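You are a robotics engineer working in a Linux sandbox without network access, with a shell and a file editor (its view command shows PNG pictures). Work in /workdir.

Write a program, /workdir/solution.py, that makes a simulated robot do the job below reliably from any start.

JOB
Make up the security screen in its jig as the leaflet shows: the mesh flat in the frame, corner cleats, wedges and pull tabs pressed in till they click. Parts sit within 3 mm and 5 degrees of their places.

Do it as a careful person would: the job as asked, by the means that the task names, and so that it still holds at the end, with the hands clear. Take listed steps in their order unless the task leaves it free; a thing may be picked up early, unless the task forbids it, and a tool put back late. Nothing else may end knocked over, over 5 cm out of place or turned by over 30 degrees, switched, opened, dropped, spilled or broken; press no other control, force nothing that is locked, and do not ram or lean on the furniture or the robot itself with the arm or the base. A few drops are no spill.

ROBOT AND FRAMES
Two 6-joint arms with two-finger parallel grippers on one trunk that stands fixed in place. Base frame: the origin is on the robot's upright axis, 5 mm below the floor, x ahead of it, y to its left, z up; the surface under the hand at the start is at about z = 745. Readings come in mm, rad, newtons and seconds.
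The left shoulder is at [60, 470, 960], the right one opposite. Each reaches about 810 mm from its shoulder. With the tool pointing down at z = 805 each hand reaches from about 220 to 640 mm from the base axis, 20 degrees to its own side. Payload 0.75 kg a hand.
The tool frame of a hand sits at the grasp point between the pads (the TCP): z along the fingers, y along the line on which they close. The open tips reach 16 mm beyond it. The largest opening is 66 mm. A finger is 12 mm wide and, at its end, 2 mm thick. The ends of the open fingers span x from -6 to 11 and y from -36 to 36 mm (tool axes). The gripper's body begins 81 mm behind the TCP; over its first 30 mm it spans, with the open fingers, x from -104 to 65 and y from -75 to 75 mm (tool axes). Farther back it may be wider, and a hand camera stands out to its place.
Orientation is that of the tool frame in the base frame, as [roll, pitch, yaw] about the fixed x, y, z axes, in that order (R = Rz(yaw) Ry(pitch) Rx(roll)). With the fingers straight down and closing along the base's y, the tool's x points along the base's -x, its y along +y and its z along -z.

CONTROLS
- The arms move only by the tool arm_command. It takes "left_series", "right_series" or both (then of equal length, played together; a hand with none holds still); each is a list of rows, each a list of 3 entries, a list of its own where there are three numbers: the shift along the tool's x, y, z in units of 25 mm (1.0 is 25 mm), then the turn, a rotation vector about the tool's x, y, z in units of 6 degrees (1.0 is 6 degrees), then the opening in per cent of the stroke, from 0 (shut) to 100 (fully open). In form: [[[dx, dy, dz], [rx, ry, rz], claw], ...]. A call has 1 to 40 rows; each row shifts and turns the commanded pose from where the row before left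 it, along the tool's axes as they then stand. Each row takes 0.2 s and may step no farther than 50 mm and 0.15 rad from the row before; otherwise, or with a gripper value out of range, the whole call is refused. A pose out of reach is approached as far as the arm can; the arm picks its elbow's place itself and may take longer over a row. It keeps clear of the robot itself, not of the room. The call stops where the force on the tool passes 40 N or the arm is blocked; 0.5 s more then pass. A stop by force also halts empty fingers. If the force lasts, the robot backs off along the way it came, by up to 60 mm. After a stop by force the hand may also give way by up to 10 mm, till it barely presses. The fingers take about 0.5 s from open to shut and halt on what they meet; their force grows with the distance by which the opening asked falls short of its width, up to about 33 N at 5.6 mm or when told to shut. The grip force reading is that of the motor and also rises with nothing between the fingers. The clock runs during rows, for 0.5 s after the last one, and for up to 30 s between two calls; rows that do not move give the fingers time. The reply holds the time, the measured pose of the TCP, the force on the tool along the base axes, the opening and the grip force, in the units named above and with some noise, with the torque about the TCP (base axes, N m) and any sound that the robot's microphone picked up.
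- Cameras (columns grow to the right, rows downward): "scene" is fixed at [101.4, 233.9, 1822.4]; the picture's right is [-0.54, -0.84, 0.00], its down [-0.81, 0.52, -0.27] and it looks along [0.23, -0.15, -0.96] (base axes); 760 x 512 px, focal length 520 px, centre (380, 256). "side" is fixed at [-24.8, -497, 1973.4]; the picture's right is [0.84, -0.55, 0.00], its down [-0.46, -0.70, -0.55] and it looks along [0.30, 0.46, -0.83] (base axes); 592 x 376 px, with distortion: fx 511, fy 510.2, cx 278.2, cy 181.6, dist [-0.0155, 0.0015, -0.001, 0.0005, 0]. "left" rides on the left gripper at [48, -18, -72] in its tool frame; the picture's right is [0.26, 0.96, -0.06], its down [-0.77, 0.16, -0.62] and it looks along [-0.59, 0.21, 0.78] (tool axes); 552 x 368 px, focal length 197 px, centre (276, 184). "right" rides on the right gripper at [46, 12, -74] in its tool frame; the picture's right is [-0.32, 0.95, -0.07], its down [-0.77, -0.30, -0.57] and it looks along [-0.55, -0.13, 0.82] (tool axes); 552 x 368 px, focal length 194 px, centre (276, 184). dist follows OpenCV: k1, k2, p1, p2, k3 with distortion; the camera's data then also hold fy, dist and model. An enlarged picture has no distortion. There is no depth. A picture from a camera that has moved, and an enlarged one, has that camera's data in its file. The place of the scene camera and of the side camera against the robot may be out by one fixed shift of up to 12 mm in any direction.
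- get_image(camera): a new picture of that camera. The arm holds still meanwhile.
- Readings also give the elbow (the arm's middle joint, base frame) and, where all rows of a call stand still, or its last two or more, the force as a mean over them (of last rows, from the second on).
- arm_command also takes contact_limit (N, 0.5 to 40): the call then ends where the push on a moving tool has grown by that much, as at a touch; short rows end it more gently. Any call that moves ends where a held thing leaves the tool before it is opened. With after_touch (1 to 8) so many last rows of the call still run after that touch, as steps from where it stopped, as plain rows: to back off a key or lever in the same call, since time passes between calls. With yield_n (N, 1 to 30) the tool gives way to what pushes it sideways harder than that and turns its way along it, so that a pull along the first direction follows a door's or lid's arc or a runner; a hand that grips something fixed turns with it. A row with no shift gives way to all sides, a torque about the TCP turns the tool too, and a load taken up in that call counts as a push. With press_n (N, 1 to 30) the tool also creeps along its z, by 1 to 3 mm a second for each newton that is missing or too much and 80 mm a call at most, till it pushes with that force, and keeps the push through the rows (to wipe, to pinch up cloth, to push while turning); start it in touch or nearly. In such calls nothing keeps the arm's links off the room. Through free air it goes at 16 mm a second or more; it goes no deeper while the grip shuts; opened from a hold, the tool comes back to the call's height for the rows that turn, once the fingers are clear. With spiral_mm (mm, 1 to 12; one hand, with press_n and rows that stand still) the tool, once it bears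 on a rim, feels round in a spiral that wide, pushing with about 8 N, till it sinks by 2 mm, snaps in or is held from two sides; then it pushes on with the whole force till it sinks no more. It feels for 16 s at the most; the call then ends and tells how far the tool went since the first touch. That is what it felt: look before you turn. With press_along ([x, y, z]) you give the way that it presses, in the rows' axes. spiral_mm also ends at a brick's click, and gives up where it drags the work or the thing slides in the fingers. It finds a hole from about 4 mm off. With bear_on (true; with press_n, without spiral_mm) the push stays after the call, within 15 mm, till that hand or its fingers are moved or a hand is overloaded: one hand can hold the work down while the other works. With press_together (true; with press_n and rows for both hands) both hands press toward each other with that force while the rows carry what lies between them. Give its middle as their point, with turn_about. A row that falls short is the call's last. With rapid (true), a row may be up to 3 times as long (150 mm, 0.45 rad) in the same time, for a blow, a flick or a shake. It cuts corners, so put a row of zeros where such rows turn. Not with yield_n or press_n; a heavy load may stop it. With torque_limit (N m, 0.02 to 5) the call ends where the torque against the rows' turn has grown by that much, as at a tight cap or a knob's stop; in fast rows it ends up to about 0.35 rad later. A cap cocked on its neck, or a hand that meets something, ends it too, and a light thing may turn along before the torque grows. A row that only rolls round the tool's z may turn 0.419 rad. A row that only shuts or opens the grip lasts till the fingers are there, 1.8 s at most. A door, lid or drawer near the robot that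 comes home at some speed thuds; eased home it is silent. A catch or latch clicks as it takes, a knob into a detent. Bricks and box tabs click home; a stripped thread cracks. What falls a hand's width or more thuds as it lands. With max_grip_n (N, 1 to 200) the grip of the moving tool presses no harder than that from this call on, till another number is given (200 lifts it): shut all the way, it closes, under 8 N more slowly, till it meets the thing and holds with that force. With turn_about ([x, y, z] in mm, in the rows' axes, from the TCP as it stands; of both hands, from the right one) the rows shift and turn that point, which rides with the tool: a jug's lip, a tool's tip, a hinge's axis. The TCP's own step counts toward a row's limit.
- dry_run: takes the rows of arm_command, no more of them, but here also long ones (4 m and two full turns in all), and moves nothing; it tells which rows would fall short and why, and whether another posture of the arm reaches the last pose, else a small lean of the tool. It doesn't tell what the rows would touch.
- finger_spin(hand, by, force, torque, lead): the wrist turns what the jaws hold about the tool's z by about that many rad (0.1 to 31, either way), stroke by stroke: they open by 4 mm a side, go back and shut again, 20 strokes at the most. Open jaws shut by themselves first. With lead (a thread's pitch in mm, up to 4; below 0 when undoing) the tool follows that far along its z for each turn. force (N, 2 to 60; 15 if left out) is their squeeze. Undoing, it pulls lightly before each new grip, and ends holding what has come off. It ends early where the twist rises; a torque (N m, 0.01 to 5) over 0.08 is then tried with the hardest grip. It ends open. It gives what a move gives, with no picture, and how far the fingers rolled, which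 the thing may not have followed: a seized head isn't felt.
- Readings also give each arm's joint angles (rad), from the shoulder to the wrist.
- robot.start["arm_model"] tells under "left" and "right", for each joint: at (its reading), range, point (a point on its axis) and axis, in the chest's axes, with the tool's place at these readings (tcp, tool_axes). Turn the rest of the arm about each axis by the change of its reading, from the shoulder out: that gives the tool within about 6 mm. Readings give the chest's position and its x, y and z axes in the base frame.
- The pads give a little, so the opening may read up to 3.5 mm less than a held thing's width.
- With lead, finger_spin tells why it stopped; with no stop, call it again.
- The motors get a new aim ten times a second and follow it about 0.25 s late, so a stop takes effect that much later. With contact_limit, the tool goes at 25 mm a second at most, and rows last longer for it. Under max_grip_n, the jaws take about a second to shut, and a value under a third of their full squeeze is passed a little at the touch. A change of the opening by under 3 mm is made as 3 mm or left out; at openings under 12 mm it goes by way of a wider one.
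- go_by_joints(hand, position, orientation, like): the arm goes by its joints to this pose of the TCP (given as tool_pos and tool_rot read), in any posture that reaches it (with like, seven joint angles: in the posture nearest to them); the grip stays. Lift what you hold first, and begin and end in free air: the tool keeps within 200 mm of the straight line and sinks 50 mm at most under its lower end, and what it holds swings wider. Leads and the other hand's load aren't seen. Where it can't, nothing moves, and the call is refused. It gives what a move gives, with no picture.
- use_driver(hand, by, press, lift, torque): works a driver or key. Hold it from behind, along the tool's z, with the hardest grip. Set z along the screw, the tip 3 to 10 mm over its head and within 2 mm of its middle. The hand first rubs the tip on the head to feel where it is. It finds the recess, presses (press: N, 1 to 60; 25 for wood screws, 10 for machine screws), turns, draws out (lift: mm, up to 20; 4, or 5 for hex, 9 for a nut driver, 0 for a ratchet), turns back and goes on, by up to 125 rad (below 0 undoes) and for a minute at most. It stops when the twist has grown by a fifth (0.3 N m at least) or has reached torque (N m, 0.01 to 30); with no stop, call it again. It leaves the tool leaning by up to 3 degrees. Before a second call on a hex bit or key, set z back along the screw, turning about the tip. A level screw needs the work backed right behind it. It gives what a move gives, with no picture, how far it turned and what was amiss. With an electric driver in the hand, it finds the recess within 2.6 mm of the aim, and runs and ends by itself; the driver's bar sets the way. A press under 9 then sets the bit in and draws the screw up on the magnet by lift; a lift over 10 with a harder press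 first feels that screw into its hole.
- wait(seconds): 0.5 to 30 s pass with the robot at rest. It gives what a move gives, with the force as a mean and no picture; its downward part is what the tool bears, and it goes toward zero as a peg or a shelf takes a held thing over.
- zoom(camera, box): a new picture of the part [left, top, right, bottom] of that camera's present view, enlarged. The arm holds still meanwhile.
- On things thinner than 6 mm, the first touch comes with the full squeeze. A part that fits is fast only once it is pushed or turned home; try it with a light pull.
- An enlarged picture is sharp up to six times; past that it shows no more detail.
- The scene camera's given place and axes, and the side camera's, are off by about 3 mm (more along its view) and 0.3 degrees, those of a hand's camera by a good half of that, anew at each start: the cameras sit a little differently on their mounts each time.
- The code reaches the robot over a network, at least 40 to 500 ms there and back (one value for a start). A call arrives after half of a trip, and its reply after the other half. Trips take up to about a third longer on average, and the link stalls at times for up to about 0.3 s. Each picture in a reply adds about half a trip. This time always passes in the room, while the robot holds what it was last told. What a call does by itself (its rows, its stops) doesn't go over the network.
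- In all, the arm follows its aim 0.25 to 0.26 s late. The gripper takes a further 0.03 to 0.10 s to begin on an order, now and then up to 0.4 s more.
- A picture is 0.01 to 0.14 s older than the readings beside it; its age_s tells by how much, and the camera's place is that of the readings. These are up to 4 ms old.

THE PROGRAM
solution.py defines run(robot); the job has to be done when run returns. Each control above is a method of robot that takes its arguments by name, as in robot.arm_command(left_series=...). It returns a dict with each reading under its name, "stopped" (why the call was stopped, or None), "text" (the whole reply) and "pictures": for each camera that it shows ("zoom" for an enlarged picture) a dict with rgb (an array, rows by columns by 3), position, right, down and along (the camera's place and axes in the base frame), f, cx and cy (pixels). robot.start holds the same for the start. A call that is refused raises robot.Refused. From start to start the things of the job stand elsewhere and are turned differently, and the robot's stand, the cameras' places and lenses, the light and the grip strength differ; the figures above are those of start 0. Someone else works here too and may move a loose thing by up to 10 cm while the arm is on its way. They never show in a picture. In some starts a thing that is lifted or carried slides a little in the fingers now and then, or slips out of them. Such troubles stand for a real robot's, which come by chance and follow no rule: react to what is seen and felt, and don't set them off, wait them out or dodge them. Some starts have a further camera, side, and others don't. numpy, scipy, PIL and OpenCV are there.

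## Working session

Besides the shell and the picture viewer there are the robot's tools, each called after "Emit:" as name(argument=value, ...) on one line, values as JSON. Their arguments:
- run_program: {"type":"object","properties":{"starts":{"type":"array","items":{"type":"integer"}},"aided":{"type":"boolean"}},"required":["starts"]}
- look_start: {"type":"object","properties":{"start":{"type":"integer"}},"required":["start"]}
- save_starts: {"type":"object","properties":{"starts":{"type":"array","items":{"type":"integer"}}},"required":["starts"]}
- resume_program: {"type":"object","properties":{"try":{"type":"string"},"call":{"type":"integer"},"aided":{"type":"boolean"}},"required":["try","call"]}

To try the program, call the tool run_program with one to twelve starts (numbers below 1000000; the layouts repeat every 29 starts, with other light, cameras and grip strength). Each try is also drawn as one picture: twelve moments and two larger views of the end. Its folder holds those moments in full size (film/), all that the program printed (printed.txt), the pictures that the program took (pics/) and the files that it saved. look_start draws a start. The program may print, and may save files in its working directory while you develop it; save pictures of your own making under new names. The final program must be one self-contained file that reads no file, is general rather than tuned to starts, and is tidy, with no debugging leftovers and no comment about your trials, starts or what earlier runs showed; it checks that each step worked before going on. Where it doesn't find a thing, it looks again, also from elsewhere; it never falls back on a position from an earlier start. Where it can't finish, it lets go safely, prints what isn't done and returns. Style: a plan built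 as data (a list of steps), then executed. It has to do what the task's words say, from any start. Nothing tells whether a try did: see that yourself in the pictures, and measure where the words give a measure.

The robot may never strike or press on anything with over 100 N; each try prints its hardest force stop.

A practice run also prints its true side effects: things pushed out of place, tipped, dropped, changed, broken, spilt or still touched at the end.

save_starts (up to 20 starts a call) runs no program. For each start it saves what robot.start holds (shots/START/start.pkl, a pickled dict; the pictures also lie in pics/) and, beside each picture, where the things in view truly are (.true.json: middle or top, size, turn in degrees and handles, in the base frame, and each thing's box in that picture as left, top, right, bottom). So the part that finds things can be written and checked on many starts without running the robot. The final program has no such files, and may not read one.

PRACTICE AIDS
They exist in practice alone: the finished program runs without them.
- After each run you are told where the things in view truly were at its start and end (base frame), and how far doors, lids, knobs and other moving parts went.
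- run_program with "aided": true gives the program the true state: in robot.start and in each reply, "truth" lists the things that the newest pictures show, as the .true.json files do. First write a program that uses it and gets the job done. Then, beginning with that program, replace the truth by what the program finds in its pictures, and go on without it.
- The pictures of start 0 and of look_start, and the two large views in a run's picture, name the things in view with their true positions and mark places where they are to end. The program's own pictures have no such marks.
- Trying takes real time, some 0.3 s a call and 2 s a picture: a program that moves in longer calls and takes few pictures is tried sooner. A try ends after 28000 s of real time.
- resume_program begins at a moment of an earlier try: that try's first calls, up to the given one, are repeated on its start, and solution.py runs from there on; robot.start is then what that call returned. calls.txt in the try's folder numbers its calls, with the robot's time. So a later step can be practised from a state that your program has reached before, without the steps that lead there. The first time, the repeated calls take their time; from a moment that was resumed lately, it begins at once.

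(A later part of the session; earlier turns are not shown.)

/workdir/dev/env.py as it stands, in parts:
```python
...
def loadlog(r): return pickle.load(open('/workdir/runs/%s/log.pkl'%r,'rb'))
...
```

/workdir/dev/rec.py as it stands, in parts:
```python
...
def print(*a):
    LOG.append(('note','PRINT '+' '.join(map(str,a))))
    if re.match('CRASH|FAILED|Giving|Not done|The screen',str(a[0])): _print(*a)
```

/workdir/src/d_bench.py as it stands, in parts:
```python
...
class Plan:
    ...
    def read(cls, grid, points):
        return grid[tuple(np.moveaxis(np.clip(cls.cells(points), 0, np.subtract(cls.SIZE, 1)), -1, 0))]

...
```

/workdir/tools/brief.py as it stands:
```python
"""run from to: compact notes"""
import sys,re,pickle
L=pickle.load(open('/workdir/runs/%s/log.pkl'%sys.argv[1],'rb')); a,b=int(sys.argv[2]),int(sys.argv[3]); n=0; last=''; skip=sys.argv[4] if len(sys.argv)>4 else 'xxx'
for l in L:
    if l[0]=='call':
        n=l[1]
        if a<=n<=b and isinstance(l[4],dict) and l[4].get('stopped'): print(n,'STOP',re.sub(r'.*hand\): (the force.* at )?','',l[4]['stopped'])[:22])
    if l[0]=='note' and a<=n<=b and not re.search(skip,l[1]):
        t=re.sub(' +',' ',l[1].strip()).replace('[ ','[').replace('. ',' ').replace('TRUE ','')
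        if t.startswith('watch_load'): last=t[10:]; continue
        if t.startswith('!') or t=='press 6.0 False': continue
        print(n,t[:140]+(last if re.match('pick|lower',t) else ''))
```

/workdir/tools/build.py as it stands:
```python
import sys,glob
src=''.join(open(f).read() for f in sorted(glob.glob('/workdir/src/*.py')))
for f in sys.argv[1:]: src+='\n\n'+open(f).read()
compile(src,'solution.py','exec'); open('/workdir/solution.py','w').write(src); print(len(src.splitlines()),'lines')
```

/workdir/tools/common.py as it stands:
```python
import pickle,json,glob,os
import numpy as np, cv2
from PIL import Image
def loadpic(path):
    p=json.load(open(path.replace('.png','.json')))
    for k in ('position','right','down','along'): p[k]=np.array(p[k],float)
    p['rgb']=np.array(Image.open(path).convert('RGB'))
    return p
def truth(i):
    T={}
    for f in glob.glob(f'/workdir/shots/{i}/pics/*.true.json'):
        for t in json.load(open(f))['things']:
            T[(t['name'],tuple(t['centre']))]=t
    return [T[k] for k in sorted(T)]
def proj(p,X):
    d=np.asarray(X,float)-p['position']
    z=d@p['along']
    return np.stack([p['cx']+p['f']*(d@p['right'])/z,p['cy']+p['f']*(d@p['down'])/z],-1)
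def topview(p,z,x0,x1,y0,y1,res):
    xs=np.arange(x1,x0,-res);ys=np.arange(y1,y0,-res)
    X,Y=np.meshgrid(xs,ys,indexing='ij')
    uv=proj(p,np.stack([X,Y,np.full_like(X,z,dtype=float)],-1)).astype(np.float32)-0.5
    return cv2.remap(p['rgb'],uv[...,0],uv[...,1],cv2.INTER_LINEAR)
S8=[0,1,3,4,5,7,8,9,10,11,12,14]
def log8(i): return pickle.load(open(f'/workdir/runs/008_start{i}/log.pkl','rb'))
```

Emit:
run_program(starts=[288,289,279,280,285,286,251,28,261,265,268,272], aided=true)

```text
start 288: the program ran to its end; ended at 1344 s after 878 calls; force stops 1, the hardest at 48 N; side effects: none; picture: runs/037_start288/film.png
truly, at the start (base frame, mm): long frame bar middle [568.0, 243.0, 753.0], turned -92.0 degrees; short frame bar middle [643.0, 244.0, 753.0], turned 81.0 degrees; long frame bar middle [360.0, 237.0, 753.0], turned -91.0 degrees; short frame bar middle [511.0, 280.0, 753.0], turned -86.0 degrees; steel mesh sheet middle [664.0, -350.0, 772.0], turned 90.0 degrees; corner cleat middle [235.0, 240.0, 754.0], turned 12.0 degrees; long mesh wedge middle [481.0, -393.0, 763.0], turned -93.0 degrees; corner cleat middle [334.0, 26.0, 754.0], turned -175.0 degrees; short mesh wedge middle [468.0, -227.0, 754.0], turned 17.0 degrees; pull tab middle [650.0, -211.0, 753.0], turned -31.0 degrees; corner cleat middle [418.0, 286.0, 754.0], turned 4.0 degrees; long mesh wedge middle [439.0, -391.0, 763.0], turned -93.0 degrees; corner cleat middle [336.0, -256.0, 754.0], turned 170.0 degrees; short mesh wedge middle [354.0, -387.0, 763.0], turned 87.0 degrees; pull tab middle [318.0, -99.0, 753.0], turned -39.0 degrees; wedge board middle [417.0, -390.0, 754.0], turned -93.0 degrees
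truly, at the end (base frame, mm): long frame bar middle [434.0, -38.0, 765.0], turned -86.0 degrees; short frame bar middle [514.0, -136.0, 765.0], turned 4.0 degrees; long frame bar middle [579.0, -27.0, 765.0], turned 95.0 degrees; short frame bar middle [498.0, 70.0, 765.0], turned -176.0 degrees; steel mesh sheet middle [506.0, -33.0, 771.0], turned 94.0 degrees; corner cleat middle [432.0, 59.0, 773.0], turned -175.0 degrees; long mesh wedge middle [573.0, -28.0, 773.0], turned -85.0 degrees; corner cleat middle [447.0, -134.0, 773.0], turned -86.0 degrees; short mesh wedge middle [514.0, -129.0, 773.0], turned 4.0 degrees; pull tab middle [515.0, -145.0, 779.0], turned -176.0 degrees; corner cleat middle [565.0, 69.0, 773.0], turned 94.0 degrees; long mesh wedge middle [440.0, -38.0, 773.0], turned 94.0 degrees; corner cleat middle [580.0, -125.0, 773.0], turned 4.0 degrees; short mesh wedge middle [499.0, 63.0, 773.0], turned 4.0 degrees; pull tab middle [498.0, 79.0, 779.0], turned -175.0 degrees
The screen is made up.

start 289: the program ran to its end; ended at 1754 s after 1100 calls; force stops 3, the hardest at 40 N; side effects: none; picture: runs/037_start289/film.png
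truly, at the start (base frame, mm): long frame bar middle [660.0, 280.0, 741.0], turned -118.0 degrees; short frame bar middle [435.0, 237.0, 741.0], turned -98.0 degrees; long frame bar middle [379.0, 229.0, 741.0], turned -98.0 degrees; short frame bar middle [532.0, 272.0, 741.0], turned -119.0 degrees; steel mesh sheet middle [527.0, -382.0, 762.0], turned -132.0 degrees; corner cleat middle [304.0, 380.0, 742.0], turned 174.0 degrees; long mesh wedge middle [397.0, -343.0, 751.0], turned -98.0 degrees; corner cleat middle [314.0, 294.0, 742.0], turned -94.0 degrees; short mesh wedge middle [314.0, -331.0, 751.0], turned 82.0 degrees; pull tab middle [265.0, -114.0, 741.0], turned -31.0 degrees; corner cleat middle [326.0, -128.0, 742.0], turned 4.0 degrees; long mesh wedge middle [356.0, -337.0, 751.0], turned -98.0 degrees; corner cleat middle [306.0, 8.0, 742.0], turned -66.0 degrees; short mesh wedge middle [273.0, -326.0, 751.0], turned 82.0 degrees; pull tab middle [297.0, 155.0, 741.0], turned -73.0 degrees; wedge board middle [335.0, -334.0, 742.0], turned -98.0 degrees
truly, at the end (base frame, mm): long frame bar middle [399.0, -42.0, 753.0], turned -95.0 degrees; short frame bar middle [479.0, 53.0, 753.0], turned 175.0 degrees; long frame bar middle [542.0, -55.0, 753.0], turned 85.0 degrees; short frame bar middle [461.0, -150.0, 753.0], turned -5.0 degrees; steel mesh sheet middle [470.0, -47.0, 759.0], turned -95.0 degrees; corner cleat middle [413.0, 53.0, 760.0], turned 175.0 degrees; long mesh wedge middle [536.0, -54.0, 761.0], turned -95.0 degrees; corner cleat middle [544.0, 42.0, 760.0], turned 85.0 degrees; short mesh wedge middle [462.0, -143.0, 761.0], turned 175.0 degrees; pull tab middle [461.0, -159.0, 767.0], turned -5.0 degrees; corner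 cleat middle [396.0, -138.0, 760.0], turned -95.0 degrees; long mesh wedge middle [405.0, -42.0, 761.0], turned 85.0 degrees; corner cleat middle [528.0, -149.0, 760.0], turned -5.0 degrees; short mesh wedge middle [479.0, 47.0, 761.0], turned 175.0 degrees; pull tab middle [480.0, 62.0, 767.0], turned 175.0 degrees; pull handle box middle [224.0, -976.0, 748.0], turned -97.0 degrees
The screen is made up.

start 279: the program ran to its end; ended at 1628 s after 977 calls; force stops 1, the hardest at 46 N; side effects: none; picture: runs/037_start279/film.png
truly, at the start (base frame, mm): long frame bar middle [684.0, 375.0, 752.0], turned 56.0 degrees; short frame bar middle [498.0, 233.0, 752.0], turned -82.0 degrees; long frame bar middle [551.0, 296.0, 752.0], turned -75.0 degrees; short frame bar middle [405.0, 278.0, 752.0], turned -71.0 degrees; steel mesh sheet middle [614.0, -315.0, 771.0], turned -106.0 degrees; corner cleat middle [408.0, 431.0, 752.0], turned 132.0 degrees; long mesh wedge middle [482.0, -303.0, 761.0], turned -80.0 degrees; corner cleat middle [359.0, 198.0, 752.0], turned -87.0 degrees; short mesh wedge middle [402.0, -316.0, 761.0], turned 100.0 degrees; pull tab middle [387.0, 36.0, 751.0], turned -144.0 degrees; corner cleat middle [359.0, 109.0, 752.0], turned -147.0 degrees; long mesh wedge middle [442.0, -310.0, 761.0], turned -80.0 degrees; corner cleat middle [397.0, -47.0, 752.0], turned -137.0 degrees; short mesh wedge middle [414.0, -162.0, 752.0], turned -17.0 degrees; pull tab middle [335.0, -2.0, 751.0], turned -102.0 degrees; wedge board middle [422.0, -313.0, 753.0], turned -80.0 degrees
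truly, at the end (base frame, mm): long frame bar middle [472.0, -7.0, 763.0], turned -89.0 degrees; short frame bar middle [539.0, 94.0, 763.0], turned -179.0 degrees; long frame bar middle [611.0, -3.0, 763.0], turned 91.0 degrees; short frame bar middle [544.0, -103.0, 763.0], turned 1.0 degrees; steel mesh sheet middle [541.0, -4.0, 769.0], turned -89.0 degrees; corner cleat middle [475.0, 86.0, 770.0], turned -179.0 degrees; long mesh wedge middle [605.0, -3.0, 770.0], turned 91.0 degrees; corner cleat middle [603.0, 90.0, 770.0], turned 92.0 degrees; short mesh wedge middle [539.0, 88.0, 770.0], turned -179.0 degrees; pull tab middle [545.0, -112.0, 776.0], turned 1.0 degrees; corner cleat middle [480.0, -99.0, 770.0], turned -88.0 degrees; long mesh wedge middle [478.0, -7.0, 770.0], turned 91.0 degrees; corner cleat middle [608.0, -96.0, 770.0], turned 1.0 degrees; short mesh wedge middle [544.0, -97.0, 770.0], turned -179.0 degrees; pull tab middle [539.0, 103.0, 776.0], turned 1.0 degrees
The screen is made up.

start 280: the program ran to its end; ended at 1850 s after 1218 calls; force stops 2, the hardest at 44 N; side effects: none; picture: runs/037_start280/film.png
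truly, at the start (base frame, mm): long frame bar middle [513.0, 424.0, 753.0], turned 167.0 degrees; short frame bar middle [731.0, 264.0, 753.0], turned -86.0 degrees; long frame bar middle [594.0, 259.0, 753.0], turned -96.0 degrees; short frame bar middle [512.0, 213.0, 753.0], turned -101.0 degrees; steel mesh sheet middle [634.0, -365.0, 774.0], turned -92.0 degrees; corner cleat middle [390.0, 177.0, 753.0], turned -81.0 degrees; long mesh wedge middle [660.0, -224.0, 753.0], turned 179.0 degrees; corner cleat middle [386.0, -37.0, 753.0], turned -56.0 degrees; short mesh wedge middle [424.0, -302.0, 762.0], turned 82.0 degrees; pull tab middle [382.0, 116.0, 752.0], turned -38.0 degrees; corner cleat middle [403.0, -167.0, 753.0], turned -21.0 degrees; long mesh wedge middle [464.0, -307.0, 762.0], turned -98.0 degrees; corner cleat middle [414.0, 24.0, 753.0], turned 73.0 degrees; short mesh wedge middle [375.0, -453.0, 753.0], turned -77.0 degrees; pull tab middle [432.0, 284.0, 752.0], turned 94.0 degrees; wedge board middle [444.0, -304.0, 753.0], turned -98.0 degrees
truly, at the end (base frame, mm): long frame bar middle [646.0, -44.0, 764.0], turned 91.0 degrees; short frame bar middle [580.0, -142.0, 764.0], turned 1.0 degrees; long frame bar middle [510.0, -46.0, 764.0], turned -89.0 degrees; short frame bar middle [577.0, 51.0, 764.0], turned -179.0 degrees; steel mesh sheet middle [578.0, -45.0, 769.0], turned -89.0 degrees; corner cleat middle [514.0, 45.0, 771.0], turned -179.0 degrees; long mesh wedge middle [641.0, -44.0, 771.0], turned -89.0 degrees; corner cleat middle [517.0, -137.0, 771.0], turned -89.0 degrees; short mesh wedge middle [577.0, 45.0, 771.0], turned 1.0 degrees; pull tab middle [577.0, 60.0, 777.0], turned -178.0 degrees; corner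 cleat middle [642.0, -135.0, 771.0], turned 0.0 degrees; long mesh wedge middle [516.0, -46.0, 771.0], turned -89.0 degrees; corner cleat middle [640.0, 47.0, 771.0], turned 91.0 degrees; short mesh wedge middle [580.0, -136.0, 771.0], turned -179.0 degrees; pull tab middle [580.0, -151.0, 777.0], turned -179.0 degrees
The screen is made up.

start 285: the program ran to its end; ended at 1702 s after 982 calls; force stops 1, the hardest at 41 N; side effects: none; picture: runs/037_start285/film.png
truly, at the start (base frame, mm): long frame bar middle [680.0, 325.0, 748.0], turned -102.0 degrees; short frame bar middle [549.0, 326.0, 748.0], turned -87.0 degrees; long frame bar middle [461.0, 330.0, 748.0], turned -82.0 degrees; short frame bar middle [406.0, 281.0, 748.0], turned -85.0 degrees; steel mesh sheet middle [573.0, -274.0, 767.0], turned -78.0 degrees; corner cleat middle [341.0, 343.0, 749.0], turned -73.0 degrees; long mesh wedge middle [422.0, -312.0, 757.0], turned -70.0 degrees; corner cleat middle [275.0, 290.0, 749.0], turned -5.0 degrees; short mesh wedge middle [594.0, -126.0, 749.0], turned -176.0 degrees; pull tab middle [281.0, -19.0, 748.0], turned 32.0 degrees; corner cleat middle [278.0, 171.0, 749.0], turned -19.0 degrees; long mesh wedge middle [386.0, -332.0, 757.0], turned -70.0 degrees; corner cleat middle [584.0, 181.0, 749.0], turned -52.0 degrees; short mesh wedge middle [308.0, -355.0, 757.0], turned 110.0 degrees; pull tab middle [366.0, -142.0, 748.0], turned -121.0 degrees; wedge board middle [365.0, -334.0, 749.0], turned -70.0 degrees
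truly, at the end (base frame, mm): long frame bar middle [408.0, 11.0, 760.0], turned -88.0 degrees; short frame bar middle [473.0, 112.0, 760.0], turned -178.0 degrees; long frame bar middle [546.0, 16.0, 760.0], turned 92.0 degrees; short frame bar middle [481.0, -85.0, 760.0], turned 2.0 degrees; steel mesh sheet middle [476.0, 13.0, 765.0], turned -88.0 degrees; corner cleat middle [544.0, -77.0, 767.0], turned 2.0 degrees; long mesh wedge middle [540.0, 16.0, 767.0], turned -88.0 degrees; corner cleat middle [410.0, 103.0, 767.0], turned -178.0 degrees; short mesh wedge middle [473.0, 106.0, 767.0], turned 2.0 degrees; pull tab middle [481.0, -94.0, 773.0], turned 2.0 degrees; corner cleat middle [537.0, 109.0, 767.0], turned 92.0 degrees; long mesh wedge middle [414.0, 11.0, 767.0], turned 92.0 degrees; corner cleat middle [417.0, -82.0, 767.0], turned -88.0 degrees; short mesh wedge middle [480.0, -79.0, 767.0], turned -178.0 degrees; pull tab middle [473.0, 121.0, 773.0], turned -178.0 degrees; pull handle box middle [348.0, -938.0, 754.0], turned -90.0 degrees
The screen is made up.

start 286: the program ran to its end; ended at 1696 s after 976 calls; force stops 0; side effects: none; picture: runs/037_start286/film.png
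truly, at the start (base frame, mm): long frame bar middle [673.0, 284.0, 750.0], turned -169.0 degrees; short frame bar middle [441.0, 271.0, 750.0], turned -84.0 degrees; long frame bar middle [370.0, 293.0, 750.0], turned 96.0 degrees; short frame bar middle [520.0, 365.0, 750.0], turned 78.0 degrees; steel mesh sheet middle [623.0, -309.0, 772.0], turned 93.0 degrees; corner cleat middle [282.0, 466.0, 751.0], turned -108.0 degrees; long mesh wedge middle [569.0, -165.0, 751.0], turned -168.0 degrees; corner cleat middle [288.0, 292.0, 751.0], turned -104.0 degrees; short mesh wedge middle [364.0, -317.0, 759.0], turned 87.0 degrees; pull tab middle [294.0, -87.0, 750.0], turned 161.0 degrees; corner cleat middle [322.0, 80.0, 751.0], turned -49.0 degrees; long mesh wedge middle [405.0, -319.0, 759.0], turned -93.0 degrees; corner cleat middle [284.0, 212.0, 751.0], turned 155.0 degrees; short mesh wedge middle [275.0, -390.0, 751.0], turned -91.0 degrees; pull tab middle [347.0, -20.0, 750.0], turned -119.0 degrees; wedge board middle [385.0, -318.0, 751.0], turned -93.0 degrees
truly, at the end (base frame, mm): long frame bar middle [554.0, 19.0, 762.0], turned 92.0 degrees; short frame bar middle [488.0, -83.0, 762.0], turned 2.0 degrees; long frame bar middle [414.0, 14.0, 762.0], turned -88.0 degrees; short frame bar middle [481.0, 115.0, 762.0], turned -178.0 degrees; steel mesh sheet middle [484.0, 16.0, 767.0], turned 92.0 degrees; corner cleat middle [416.0, 107.0, 769.0], turned -178.0 degrees; long mesh wedge middle [420.0, 14.0, 769.0], turned -88.0 degrees; corner cleat middle [545.0, 112.0, 769.0], turned 92.0 degrees; short mesh wedge middle [488.0, -77.0, 769.0], turned 2.0 degrees; pull tab middle [489.0, -92.0, 775.0], turned 2.0 degrees; corner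 cleat middle [552.0, -75.0, 769.0], turned 2.0 degrees; long mesh wedge middle [548.0, 18.0, 769.0], turned -88.0 degrees; corner cleat middle [423.0, -80.0, 769.0], turned -88.0 degrees; short mesh wedge middle [481.0, 109.0, 769.0], turned -178.0 degrees; pull tab middle [480.0, 124.0, 775.0], turned -178.0 degrees; pull handle box middle [352.0, -935.0, 758.0], turned -90.0 degrees
The screen is made up.

start 251: the program crashed; ended at 1952 s after 1401 calls; force stops 1, the hardest at 42 N; side effects: ss wedge0 is still touched; ss mesh is still touched; picture: runs/037_start251/film.png
truly, at the start (base frame, mm): long frame bar middle [513.0, 424.0, 753.0], turned 167.0 degrees; short frame bar middle [731.0, 264.0, 753.0], turned -86.0 degrees; long frame bar middle [594.0, 259.0, 753.0], turned -96.0 degrees; short frame bar middle [512.0, 213.0, 753.0], turned -101.0 degrees; steel mesh sheet middle [634.0, -365.0, 774.0], turned -92.0 degrees; corner cleat middle [390.0, 177.0, 753.0], turned -81.0 degrees; long mesh wedge middle [660.0, -225.0, 753.0], turned 179.0 degrees; corner cleat middle [386.0, -37.0, 753.0], turned -56.0 degrees; short mesh wedge middle [424.0, -302.0, 762.0], turned 82.0 degrees; pull tab middle [382.0, 116.0, 752.0], turned -38.0 degrees; corner cleat middle [403.0, -167.0, 753.0], turned -21.0 degrees; long mesh wedge middle [464.0, -307.0, 762.0], turned -98.0 degrees; corner cleat middle [414.0, 24.0, 753.0], turned 73.0 degrees; short mesh wedge middle [374.0, -453.0, 753.0], turned -77.0 degrees; pull tab middle [433.0, 283.0, 752.0], turned 94.0 degrees; wedge board middle [444.0, -305.0, 753.0], turned -98.0 degrees
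truly, at the end (base frame, mm): long frame bar middle [647.0, -45.0, 764.0], turned 91.0 degrees; short frame bar middle [580.0, -143.0, 764.0], turned 1.0 degrees; long frame bar middle [510.0, -47.0, 764.0], turned -89.0 degrees; short frame bar middle [577.0, 50.0, 764.0], turned -179.0 degrees; steel mesh sheet middle [578.0, -47.0, 769.0], turned -90.0 degrees; corner cleat middle [514.0, 44.0, 771.0], turned -180.0 degrees; long mesh wedge middle [634.0, -47.0, 778.0], turned -88.0 degrees; corner cleat middle [517.0, -138.0, 771.0], turned -89.0 degrees; short mesh wedge middle [423.0, -301.0, 762.0], turned 82.0 degrees; pull tab middle [382.0, 116.0, 752.0], turned -38.0 degrees; corner cleat middle [642.0, -136.0, 771.0], turned 1.0 degrees; long mesh wedge middle [430.0, -50.0, 753.0], turned -89.0 degrees; corner cleat middle [640.0, 45.0, 771.0], turned 91.0 degrees; short mesh wedge middle [374.0, -453.0, 753.0], turned -77.0 degrees; pull tab middle [433.0, 283.0, 752.0], turned 94.0 degrees; mesh rest middle [636.0, -364.0, 759.0], turned -68.0 degrees
call cap

start 28: the program ran to its end; ended at 1323 s after 885 calls; force stops 1, the hardest at 42 N; side effects: none; picture: runs/037_start28/film.png
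truly, at the start (base frame, mm): long frame bar middle [660.0, 279.0, 741.0], turned -118.0 degrees; short frame bar middle [436.0, 236.0, 741.0], turned -98.0 degrees; long frame bar middle [379.0, 228.0, 741.0], turned -98.0 degrees; short frame bar middle [532.0, 272.0, 741.0], turned -119.0 degrees; steel mesh sheet middle [526.0, -382.0, 762.0], turned -132.0 degrees; corner cleat middle [305.0, 380.0, 742.0], turned 174.0 degrees; long mesh wedge middle [397.0, -343.0, 751.0], turned -98.0 degrees; corner cleat middle [314.0, 294.0, 742.0], turned -94.0 degrees; short mesh wedge middle [314.0, -331.0, 751.0], turned 82.0 degrees; pull tab middle [265.0, -114.0, 741.0], turned -31.0 degrees; corner cleat middle [326.0, -128.0, 742.0], turned 4.0 degrees; long mesh wedge middle [356.0, -337.0, 751.0], turned -98.0 degrees; corner cleat middle [306.0, 8.0, 742.0], turned -67.0 degrees; short mesh wedge middle [272.0, -326.0, 751.0], turned 82.0 degrees; pull tab middle [297.0, 155.0, 741.0], turned -73.0 degrees; wedge board middle [335.0, -334.0, 742.0], turned -98.0 degrees
truly, at the end (base frame, mm): long frame bar middle [399.0, -42.0, 753.0], turned -95.0 degrees; short frame bar middle [461.0, -150.0, 753.0], turned -5.0 degrees; long frame bar middle [542.0, -54.0, 753.0], turned 85.0 degrees; short frame bar middle [479.0, 53.0, 753.0], turned 175.0 degrees; steel mesh sheet middle [470.0, -47.0, 759.0], turned -95.0 degrees; corner cleat middle [396.0, -138.0, 760.0], turned -95.0 degrees; long mesh wedge middle [536.0, -54.0, 761.0], turned -95.0 degrees; corner cleat middle [413.0, 53.0, 760.0], turned 175.0 degrees; short mesh wedge middle [462.0, -144.0, 761.0], turned 175.0 degrees; pull tab middle [461.0, -159.0, 767.0], turned -5.0 degrees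; corner cleat middle [528.0, -149.0, 760.0], turned -5.0 degrees; long mesh wedge middle [405.0, -43.0, 761.0], turned 85.0 degrees; corner cleat middle [544.0, 42.0, 760.0], turned 85.0 degrees; short mesh wedge middle [478.0, 47.0, 761.0], turned -5.0 degrees; pull tab middle [480.0, 62.0, 767.0], turned 175.0 degrees; pull handle box middle [224.0, -976.0, 748.0], turned -97.0 degrees
The screen is made up.

start 261: the program ran to its end; ended at 1393 s after 810 calls; force stops 1, the hardest at 42 N; side effects: none; picture: runs/037_start261/film.png
truly, at the start (base frame, mm): long frame bar middle [675.0, 393.0, 752.0], turned 54.0 degrees; short frame bar middle [364.0, 419.0, 752.0], turned -74.0 degrees; long frame bar middle [510.0, 473.0, 752.0], turned -66.0 degrees; short frame bar middle [299.0, 354.0, 752.0], turned -75.0 degrees; steel mesh sheet middle [523.0, -199.0, 772.0], turned -80.0 degrees; corner cleat middle [291.0, 573.0, 753.0], turned 123.0 degrees; long mesh wedge middle [398.0, -228.0, 761.0], turned -85.0 degrees; corner cleat middle [224.0, 391.0, 753.0], turned 1.0 degrees; short mesh wedge middle [314.0, -235.0, 761.0], turned 95.0 degrees; pull tab middle [292.0, -8.0, 752.0], turned -11.0 degrees; corner cleat middle [287.0, 169.0, 753.0], turned 87.0 degrees; long mesh wedge middle [356.0, -231.0, 761.0], turned -85.0 degrees; corner cleat middle [252.0, 77.0, 753.0], turned 25.0 degrees; short mesh wedge middle [473.0, -66.0, 752.0], turned 3.0 degrees; pull tab middle [294.0, -72.0, 752.0], turned -77.0 degrees; wedge board middle [335.0, -233.0, 753.0], turned -85.0 degrees
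truly, at the end (base frame, mm): long frame bar middle [383.0, 97.0, 764.0], turned -85.0 degrees; short frame bar middle [446.0, 205.0, 764.0], turned -175.0 degrees; long frame bar middle [527.0, 110.0, 764.0], turned 95.0 degrees; short frame bar middle [465.0, 2.0, 764.0], turned 5.0 degrees; steel mesh sheet middle [454.0, 103.0, 769.0], turned -85.0 degrees; corner cleat middle [530.0, 14.0, 771.0], turned 5.0 degrees; long mesh wedge middle [389.0, 98.0, 771.0], turned -85.0 degrees; corner cleat middle [380.0, 193.0, 771.0], turned -175.0 degrees; short mesh wedge middle [446.0, 199.0, 771.0], turned -175.0 degrees; pull tab middle [445.0, 214.0, 778.0], turned -175.0 degrees; corner cleat middle [513.0, 205.0, 771.0], turned 95.0 degrees; long mesh wedge middle [521.0, 109.0, 771.0], turned -85.0 degrees; corner cleat middle [398.0, 2.0, 771.0], turned -85.0 degrees; short mesh wedge middle [464.0, 8.0, 771.0], turned 5.0 degrees; pull tab middle [466.0, -7.0, 778.0], turned 5.0 degrees; pull handle box middle [375.0, -853.0, 758.0], turned -87.0 degrees
The screen is made up.

start 265: the program ran to its end; ended at 1416 s after 932 calls; force stops 2, the hardest at 43 N; side effects: none; picture: runs/037_start265/film.png
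truly, at the start (base frame, mm): long frame bar middle [470.0, 408.0, 744.0], turned 97.0 degrees; short frame bar middle [675.0, 153.0, 744.0], turned -81.0 degrees; long frame bar middle [583.0, 329.0, 744.0], turned -83.0 degrees; short frame bar middle [390.0, 325.0, 744.0], turned -112.0 degrees; steel mesh sheet middle [614.0, -211.0, 764.0], turned -116.0 degrees; corner cleat middle [334.0, -138.0, 745.0], turned 22.0 degrees; long mesh wedge middle [448.0, -315.0, 753.0], turned -98.0 degrees; corner cleat middle [362.0, 144.0, 745.0], turned 30.0 degrees; short mesh wedge middle [464.0, -153.0, 744.0], turned -174.0 degrees; pull tab middle [308.0, 203.0, 744.0], turned -114.0 degrees; corner cleat middle [376.0, 26.0, 745.0], turned -98.0 degrees; long mesh wedge middle [410.0, -295.0, 753.0], turned -97.0 degrees; corner cleat middle [304.0, 44.0, 745.0], turned 77.0 degrees; short mesh wedge middle [328.0, -285.0, 753.0], turned 83.0 degrees; pull tab middle [339.0, 466.0, 744.0], turned 124.0 degrees; wedge board middle [389.0, -293.0, 745.0], turned -97.0 degrees
truly, at the end (base frame, mm): long frame bar middle [579.0, 15.0, 756.0], turned 89.0 degrees; short frame bar middle [507.0, -84.0, 756.0], turned -1.0 degrees; long frame bar middle [437.0, 18.0, 756.0], turned -91.0 degrees; short frame bar middle [510.0, 116.0, 756.0], turned 179.0 degrees; steel mesh sheet middle [507.0, 17.0, 761.0], turned -91.0 degrees; corner cleat middle [442.0, -77.0, 763.0], turned -91.0 degrees; long mesh wedge middle [573.0, 15.0, 763.0], turned -91.0 degrees; corner cleat middle [575.0, 109.0, 763.0], turned 89.0 degrees; short mesh wedge middle [507.0, -78.0, 763.0], turned -1.0 degrees; pull tab middle [507.0, -93.0, 769.0], turned 179.0 degrees; corner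 cleat middle [445.0, 111.0, 763.0], turned 179.0 degrees; long mesh wedge middle [443.0, 17.0, 763.0], turned -91.0 degrees; corner cleat middle [572.0, -79.0, 763.0], turned -1.0 degrees; short mesh wedge middle [510.0, 110.0, 763.0], turned -1.0 degrees; pull tab middle [510.0, 125.0, 769.0], turned 179.0 degrees; pull handle box middle [327.0, -927.0, 751.0], turned -93.0 degrees
The screen is made up.

start 268: the program ran to its end; ended at 1689 s after 969 calls; force stops 1, the hardest at 42 N; side effects: none; picture: runs/037_start268/film.png
truly, at the start (base frame, mm): long frame bar middle [736.0, 372.0, 748.0], turned -104.0 degrees; short frame bar middle [540.0, 334.0, 748.0], turned -85.0 degrees; long frame bar middle [609.0, 249.0, 748.0], turned -91.0 degrees; short frame bar middle [469.0, 275.0, 748.0], turned -94.0 degrees; steel mesh sheet middle [599.0, -323.0, 769.0], turned -89.0 degrees; corner cleat middle [457.0, 420.0, 749.0], turned 173.0 degrees; long mesh wedge middle [497.0, -350.0, 758.0], turned -93.0 degrees; corner cleat middle [377.0, 320.0, 749.0], turned 94.0 degrees; short mesh wedge middle [353.0, -191.0, 748.0], turned 64.0 degrees; pull tab middle [502.0, 171.0, 747.0], turned -153.0 degrees; corner cleat middle [378.0, 198.0, 749.0], turned -108.0 degrees; long mesh wedge middle [452.0, -348.0, 758.0], turned -93.0 degrees; corner cleat middle [386.0, 76.0, 749.0], turned 167.0 degrees; short mesh wedge middle [311.0, -357.0, 748.0], turned 86.0 degrees; pull tab middle [360.0, -74.0, 747.0], turned 84.0 degrees; wedge board middle [429.0, -347.0, 749.0], turned -93.0 degrees
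truly, at the end (base frame, mm): long frame bar middle [477.0, -33.0, 761.0], turned -93.0 degrees; short frame bar middle [559.0, 73.0, 761.0], turned 177.0 degrees; long frame bar middle [631.0, -40.0, 761.0], turned 87.0 degrees; short frame bar middle [549.0, -146.0, 761.0], turned -3.0 degrees; steel mesh sheet middle [553.0, -37.0, 767.0], turned -93.0 degrees; corner cleat middle [629.0, 63.0, 769.0], turned 87.0 degrees; long mesh wedge middle [624.0, -40.0, 769.0], turned -93.0 degrees; corner cleat middle [478.0, -137.0, 769.0], turned -93.0 degrees; short mesh wedge middle [549.0, -140.0, 769.0], turned -3.0 degrees; pull tab middle [560.0, 83.0, 776.0], turned -3.0 degrees; corner cleat middle [488.0, 70.0, 769.0], turned 177.0 degrees; long mesh wedge middle [483.0, -34.0, 769.0], turned 87.0 degrees; corner cleat middle [620.0, -144.0, 769.0], turned -3.0 degrees; short mesh wedge middle [559.0, 66.0, 769.0], turned -3.0 degrees; pull tab middle [548.0, -156.0, 776.0], turned 177.0 degrees; pull handle box middle [344.0, -973.0, 755.0], turned -95.0 degrees
The screen is made up.

start 272: the program ran to its end; ended at 1804 s after 944 calls; force stops 0; side effects: none; picture: runs/037_start272/film.png
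truly, at the start (base frame, mm): long frame bar middle [642.0, 349.0, 742.0], turned 55.0 degrees; short frame bar middle [478.0, 296.0, 742.0], turned -83.0 degrees; long frame bar middle [406.0, 341.0, 742.0], turned 84.0 degrees; short frame bar middle [549.0, 399.0, 742.0], turned -87.0 degrees; steel mesh sheet middle [583.0, -217.0, 764.0], turned 78.0 degrees; corner cleat middle [335.0, -135.0, 743.0], turned 41.0 degrees; long mesh wedge middle [464.0, -253.0, 752.0], turned -87.0 degrees; corner cleat middle [320.0, 298.0, 743.0], turned -75.0 degrees; short mesh wedge middle [379.0, -264.0, 752.0], turned -88.0 degrees; pull tab middle [325.0, 107.0, 742.0], turned 46.0 degrees; corner cleat middle [328.0, 175.0, 743.0], turned 169.0 degrees; long mesh wedge middle [421.0, -258.0, 752.0], turned -87.0 degrees; corner cleat middle [373.0, -17.0, 743.0], turned -151.0 degrees; short mesh wedge middle [283.0, -188.0, 743.0], turned -89.0 degrees; pull tab middle [317.0, 388.0, 742.0], turned -54.0 degrees; wedge board middle [400.0, -263.0, 744.0], turned -87.0 degrees
truly, at the end (base frame, mm): long frame bar middle [443.0, 15.0, 755.0], turned -88.0 degrees; short frame bar middle [520.0, -88.0, 755.0], turned 1.0 degrees; long frame bar middle [591.0, 18.0, 755.0], turned 91.0 degrees; short frame bar middle [514.0, 121.0, 755.0], turned -179.0 degrees; steel mesh sheet middle [516.0, 17.0, 761.0], turned 91.0 degrees; corner cleat middle [588.0, -81.0, 762.0], turned 1.0 degrees; long mesh wedge middle [449.0, 15.0, 763.0], turned -88.0 degrees; corner cleat middle [446.0, 114.0, 762.0], turned -179.0 degrees; short mesh wedge middle [520.0, -82.0, 763.0], turned -179.0 degrees; pull tab middle [514.0, 130.0, 769.0], turned -179.0 degrees; corner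 cleat middle [583.0, 116.0, 762.0], turned 91.0 degrees; long mesh wedge middle [585.0, 18.0, 763.0], turned -89.0 degrees; corner cleat middle [452.0, -84.0, 762.0], turned -89.0 degrees; short mesh wedge middle [514.0, 115.0, 763.0], turned 1.0 degrees; pull tab middle [520.0, -98.0, 769.0], turned -179.0 degrees; pull handle box middle [371.0, -933.0, 750.0], turned -91.0 degrees
The screen is made up.
```

```bash
cd /workdir; python3 tools/build.py; cp -r src /tmp/src_037; cp solution.py /tmp/solution_037.py; for s in 288 289 279 280 285 286 28 261 265 268 272; do echo -n "$s: "; python3 tools/brief.py 037_start$s 0 2000 | grep PRINT | grep -v "made up" | sed 's/PRINT //' | tr '\n' ';' | cut -c1-600; echo; done; python3 tools/brief.py 037_start251 0 2000 | sed -n '/STEP 9/,$p' | cut -c1-140 | head -70
```

```text
2405 lines
288: 643 left short wedge: the short wedge was missed by the fingers;

289: 119 near long bar: the long bar was missed by the fingers;133 near long bar: the long bar was missed by the fingers;159 near long bar: the left arm does not reach that far;898 left pull tab: the tab was missed by the fingers;993 right pull tab: the tab was missed by the fingers;1006 right pull tab: the tab was missed by the fingers;1029 right pull tab: the right arm was stopped in row 4 (right hand): the force on the tool passed its limit at 40 N (the readings are from;

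279: 
280: 68 far long bar: the left arm did not get where it was sent;224 near long bar: the long bar slipped out of the fingers;

285: 108 near long bar: the left arm does not reach that far;152 near long bar: the long bar was missed by the fingers;177 near long bar: the long bar was missed by the fingers;216 near long bar: the left arm does not reach that far;

286: 834 right pull tab: the tab is not where it was;904 right pull tab: the right arm does not come to rest where it should;

28: 104 near long bar: the long bar was missed by the fingers;677 left short wedge: the short wedge was missed by the fingers;

261: 
265: 
268: 
272: 712 left short wedge: the short wedge lies otherwise than it seemed to;

588 STEP 9 far long wedge
589 survey lw1.6[455 -309 758] lw1.2[649 -226 749]
600 pick w 13.9 in hand [-2.3 -0.1 -2.9 -0.4 1.5 -0.7] d[7 1 4] tilt 0 vs 2
609 lower [2.1 0.8 1.2 -19.9 -0.4 -0.2] d[6 1 2] tilt 20 vs 20
644 lower [1.9 -0.2 1.9 -20.5 -0.5 -0.3] d[4 0 5] tilt 19 vs 20
680 lower [1.4 -0.6 1.5 -20.6 -0.6 -0.1] d[3 -1 7] tilt 19 vs 20
726 lower [1.8 1.2 1.4 -20.3 -0.6 0.2] d[2 0 8] tilt 19 vs 20
769 lower [-0 -0.5 0.1 -20.7 0.1 -0.2] d[3 0 7] tilt 18 vs 20
794 PRINT far long wedge: the long wedge does not go in
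801 lower [0.1 0.3 -1.2 0.4 -0.1 -0.3] d[5 -2 8] tilt 3 vs 0
811 survey lw1.2[649 -226 749] lw1.5[423 -51 750]/90
822 pick w 14.0 in hand [-2.1 0.1 2 0.1 0.7 0 ] d[7 2 4] tilt 0 vs 1
833 lower [-3.1 -2.5 4.5 20 0.4 0.1] d[7 0 4] tilt 19 vs 20
867 lower [-0.9 -1.6 2.7 19.9 0.1 -0.3] d[6 -1 4] tilt 20 vs 20
907 lower [-1.2 0.6 4.2 20.4 0.5 -0.3] d[6 0 5] tilt 19 vs 20
944 lower [-1.3 0.7 4.9 16.7 0.6 -0.4] d[7 -1 1] tilt 17 vs 16
975 lower [-2.4 -0.5 5 20.6 0.7 0.1] d[6 -1 4] tilt 20 vs 20
996 PRINT far long wedge: the long wedge does not go in
1002 lower [-1.2 1.5 -0.6 0.2 0.2 0.2] d[6 -2 6] tilt 1 vs 1
1009 survey lw1.5[423 -51 750]/90 lw1.4[371 -49 749]
1019 pick w 14.2 in hand [-2.9 -0.2 3 -0.1 1.8 -0.2] d[54 -4 -32] tilt 90 vs 5
1029 lower [1.9 -0.6 7.2 -20.4 -0.5 0 ] d[5 -66 4] tilt 17 vs 20
1053 lower [2.1 -2.7 9.8 -17 -1.1 -0.4] d[8 -67 2] tilt 17 vs 16
1088 lower [2 -1.2 7.4 -16.8 -1 -0.4] d[6 -66 4] tilt 19 vs 16
1126 lower [3.2 -0.5 7.4 -20.9 -0.9 -0.2] d[8 -61 5] tilt 21 vs 20
1168 lower [1.5 -2.7 7.8 -20.9 -0.7 -0.4] d[6 -61 3] tilt 21 vs 20
1178 PRINT far long wedge: the long wedge does not go in
1191 lower [2.7 -0.8 0.2 -0 -0.3 -0.3] d[-3 -56 4] tilt 3 vs 0
1198 survey lw1.5[423 -51 750]/90 lw1.6[540 -360 749]
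1209 pick w 14.0 in hand [-0.4 -0.1 2.8 0.3 1.1 0.5] d[8 1 4] tilt 0 vs 2
1226 lower [0.1 2 3 -20.1 -0.2 -0.3] d[5 -1 5] tilt 18 vs 20
1266 lower [0.9 2.7 2.5 -19.9 -0.1 0.2] d[5 0 6] tilt 18 vs 20
1297 lower [1.6 3 2.6 -19.7 -0.3 0 ] d[6 0 2] tilt 19 vs 20
1332 lower [1 4.2 3.2 -19.4 -0.3 0 ] d[7 0 5] tilt 19 vs 20
1385 lower [1.3 1.9 4 -20.1 -0.4 -0.2] d[5 -1 6] tilt 19 vs 20
```

```bash
cd /workdir && cat > /tmp/t1.py <<'EOF'
exec(open('/workdir/dev/env.py').read())
for r,a,b in(('037_start251',600,1400),('037_start280',0,1300),('035_start222',554,660)):
    L=loadlog(r); out=''; st=''
    for l in L:
        if l[0]=='note' and 'STEP' in l[1]: st=l[1]
        if l[0]=='call' and a<=l[1]<=b and l[2]=='get_image' and ('push_in' in l[5] or 'review' in l[5]) and 'STEP 9' in st:
            T=[x for x in l[4]['truth'] if 'long mesh' in x['name']]; x=min(T,key=lambda x:abs(x['centre'][0]-640)+abs(x['centre'][1]+45)); out+=' %d%s(%d %d z%d y%d t%d)'%(l[1],'R'*('review' in l[5]),x['centre'][0]-641,x['centre'][1]+45,x['centre'][2]-771,(x['yaw']-91+90)%180-90,x['tilt'])
    print(r,out)
EOF
python3 /tmp/t1.py; python3 tools/brief.py 037_start280 0 2000 | sed -n '/STEP 9/,/STEP 10/p' | cut -c1-140;  python3 tools/brief.py 037_start279 0 2000 | sed -n '/STEP 9/,/STEP 10/p' | cut -c1-140; python3 tools/show.py 037_start251 606 636 c | cut -c1-110
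```

```text
037_start251  631(-7 -2 z8 y3 t21) 667(-8 -2 z7 y2 t21) 699(-8 -2 z8 y3 t20) 745(-9 -2 z7 y2 t18) 793(-10 -2 z7 y2 t18) 858(-8 -2 z7 y2 t21) 893(-3 -2 z6 y-1 t21) 921(-7 -7 z8 y1 t19) 960(-3 -6 z7 y-1 t21) 995(-8 -2 z7 y2 t21) 1038(-6 -69 z12 y-2 t21) 1062(-4 -68 z12 y-2 t19) 1097(-4 -69 z12 y-2 t21) 1135(-4 -63 z12 y-1 t23) 1177(-4 -65 z11 y-2 t27) 1245(-5 -2 z7 y1 t20) 1284(-8 -2 z7 y2 t20) 1323(-8 -2 z7 y2 t19) 1355(-7 -2 z7 y1 t20)
037_start280  690(-7 -2 z7 y1 t20) 730(-5 -1 z7 y1 t20) 767(-7 -2 z7 y2 t20) 806(-3 -1 z5 y0 t21) 818R(0 0 z1 y0 t0)
035_start222  604(-7 -2 z8 y2 t19) 641(-3 -2 z4 y0 t22) 650R(0 0 z1 y0 t0)
649 STEP 9 far long wedge
650 survey lw1.7[455 -315 758] lw1.3[651 -233 749]
659 pick w 14.0 in hand [-0.6 0.1 1.3 0.2 0.3 -0.2] d[9 8 4] tilt 1 vs 0
673 lower [0.1 -2.9 3 19.6 -0 -0.6] d[9 8 3] tilt 21 vs 20
703 lower [0.4 -2.6 2 19.6 0 -0.2] d[8 7 4] tilt 19 vs 20
742 lower [-1.3 -0.8 2 20.3 0.2 -0.4] d[8 7 5] tilt 19 vs 20
779 lower [0.6 -1.9 2 19.4 -0.1 -0.1] d[10 7 1] tilt 19 vs 19
818 review True [-0.1 0.7 1 0.1 -0 0 ] d[8 8 4] tilt 0 vs 0
818 seat right cost 11.5 at [51.9 0 9.8] z [-35 0.] off [-0.1 0.7 1 0.1 -0 0 ] click False
824 touch -0.4
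829 STOP 44 N (the readings are
829 press 30.0 True
830 STEP 10 near long wedge
416 STEP 9 far long wedge
417 survey lw1.4[493 -295 758] lw1.6[453 -302 758]
428 pick w 14.4 in hand [-0.4 0.9 -2.1 0.4 0.9 0.2] d[-12 -6 3] tilt 2 vs 3
441 lower [-1.3 0.4 2.1 16.4 0.5 -0.5] d[-11 -11 3] tilt 16 vs 16
485 lower [0 -0.7 2.4 20 0.5 -0.1] d[-13 -9 5] tilt 19 vs 20
523 lower [-0.3 -1.8 2.8 19.9 0.1 -0.2] d[-14 -9 5] tilt 19 vs 20
565 lower [-0.8 -2.5 2.1 19.9 0 0.1] d[-13 -9 4] tilt 18 vs 20
606 review True [-0.4 0.3 0.2 -0 0 -0 ] d[-12 -9 4] tilt 0 vs 0
606 seat right cost 11.1 at [53.3 0 10 ] z [-35 0.] off [-0.4 0.3 0.2 -0 0 -0 ] click False
615 touch 1.0
620 press 30.0 True
621 STEP 10 near long wedge
607 glide.glide.follow r 3 1005.5 [622.4, -84.1, 785.3] F [-10.5, -6.7, 4.3] w 13.8
608 new.lower.sink r 1 1006.3 [622.8, -83.8, 784.9] F [-7.0, -5.0, 3.6] w 13.8
609 new.lower.sink r 1 1007.2 [623.3, -83.6, 783.7] F [-4.9, -1.9, 4.6] w 13.9
610 enter.drag.follow r 1 1008.0 [622.8, -90.6, 783.3] F [13.8, 8.4, -4.0] w 13.9
611 enter.drag.follow r 1 1008.8 [622.7, -90.9, 783.3] F [-0.1, 0.6, -2.4] w 13.9
612 enter.drag.follow r 1 1009.6 [622.4, -91.1, 783.4] F [15.6, 9.7, -0.7] w 13.9
613 enter.drag.follow r 1 1010.4 [622.1, -91.2, 783.4] F [15.6, 9.0, -0.6] w 13.9
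614 enter.drag.follow r 1 1011.2 [622.1, -91.2, 783.4] F [9.8, 6.0, 0.8] w 13.9
615 enter.drag.follow r 1 1012.0 [622.0, -91.3, 783.5] F [8.9, 7.5, 1.7] w 13.9
616 enter.drag.follow r 1 1012.8 [622.1, -91.4, 783.4] F [13.3, 8.8, 2.0] w 13.9
617 enter.drag.follow r 1 1013.6 [622.1, -91.4, 783.4] F [7.5, 4.8, 2.8] w 13.9
618 enter.drag.follow r 1 1014.4 [621.9, -91.3, 783.5] F [16.9, 10.3, -0.4] w 13.9
619 enter.drag.follow r 1 1015.3 [621.8, -91.5, 783.7] F [14.8, 11.2, -0.6] w 13.9
620 enter.drag.follow r 1 1016.1 [621.9, -91.7, 784.1] F [16.9, 10.2, -0.4] w 13.9
621 enter.drag.follow r 1 1016.9 [621.8, -91.8, 784.5] F [12.5, 10.1, -0.4] w 13.9
622 enter.drag.follow r 1 1017.7 [621.7, -91.8, 784.6] F [8.5, 9.1, 1.0] w 13.9
623 enter.drag.follow r 1 1018.5 [621.5, -91.8, 784.7] F [6.2, 7.5, 1.9] w 13.9
624 enter.drag.follow r 1 1019.3 [621.5, -91.8, 784.7] F [15.5, 12.4, 0.5] w 13.9
625 enter.drag.follow r 1 1020.1 [621.4, -91.8, 784.8] F [9.3, 12.1, 1.8] w 13.9
626 enter.drag.follow r 1 1020.9 [621.4, -91.9, 784.9] F [10.1, 11.5, 3.7] w 13.9
627 enter.drag.follow r 2 1021.9 [620.9, -92.3, 785.3] F [-3.6, 3.6, 7.2] w 14.0
628 enter.drag.follow r 1 1022.8 [620.8, -92.3, 785.3] F [-3.1, -0.6, 7.2] w 14.0
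629 push_in.new.press r 2 1023.7 [620.7, -92.4, 785.3] F [0.3, 1.2, 13.7] w 14.0
630 push_in.new.press r 3 1024.9 [620.5, -92.4, 785.5] F [-2.5, -0.8, 5.7] w 14.0
632 glide.glide.follow r 3 1026.4 [618.9, -93.1, 793.0] F [9.0, 5.1, -4.2] w 14.0
633 arrive.arrive.follow r 13 1029.9 [411.0, -100.7, 804.4] F [1.5, 1.2, 2.0] w 14.0
635 arrive.arrive.follow r 13 1033.6 [621.0, -85.7, 811.9] F [-6.6, -2.7, 1.0] w 14.0
```

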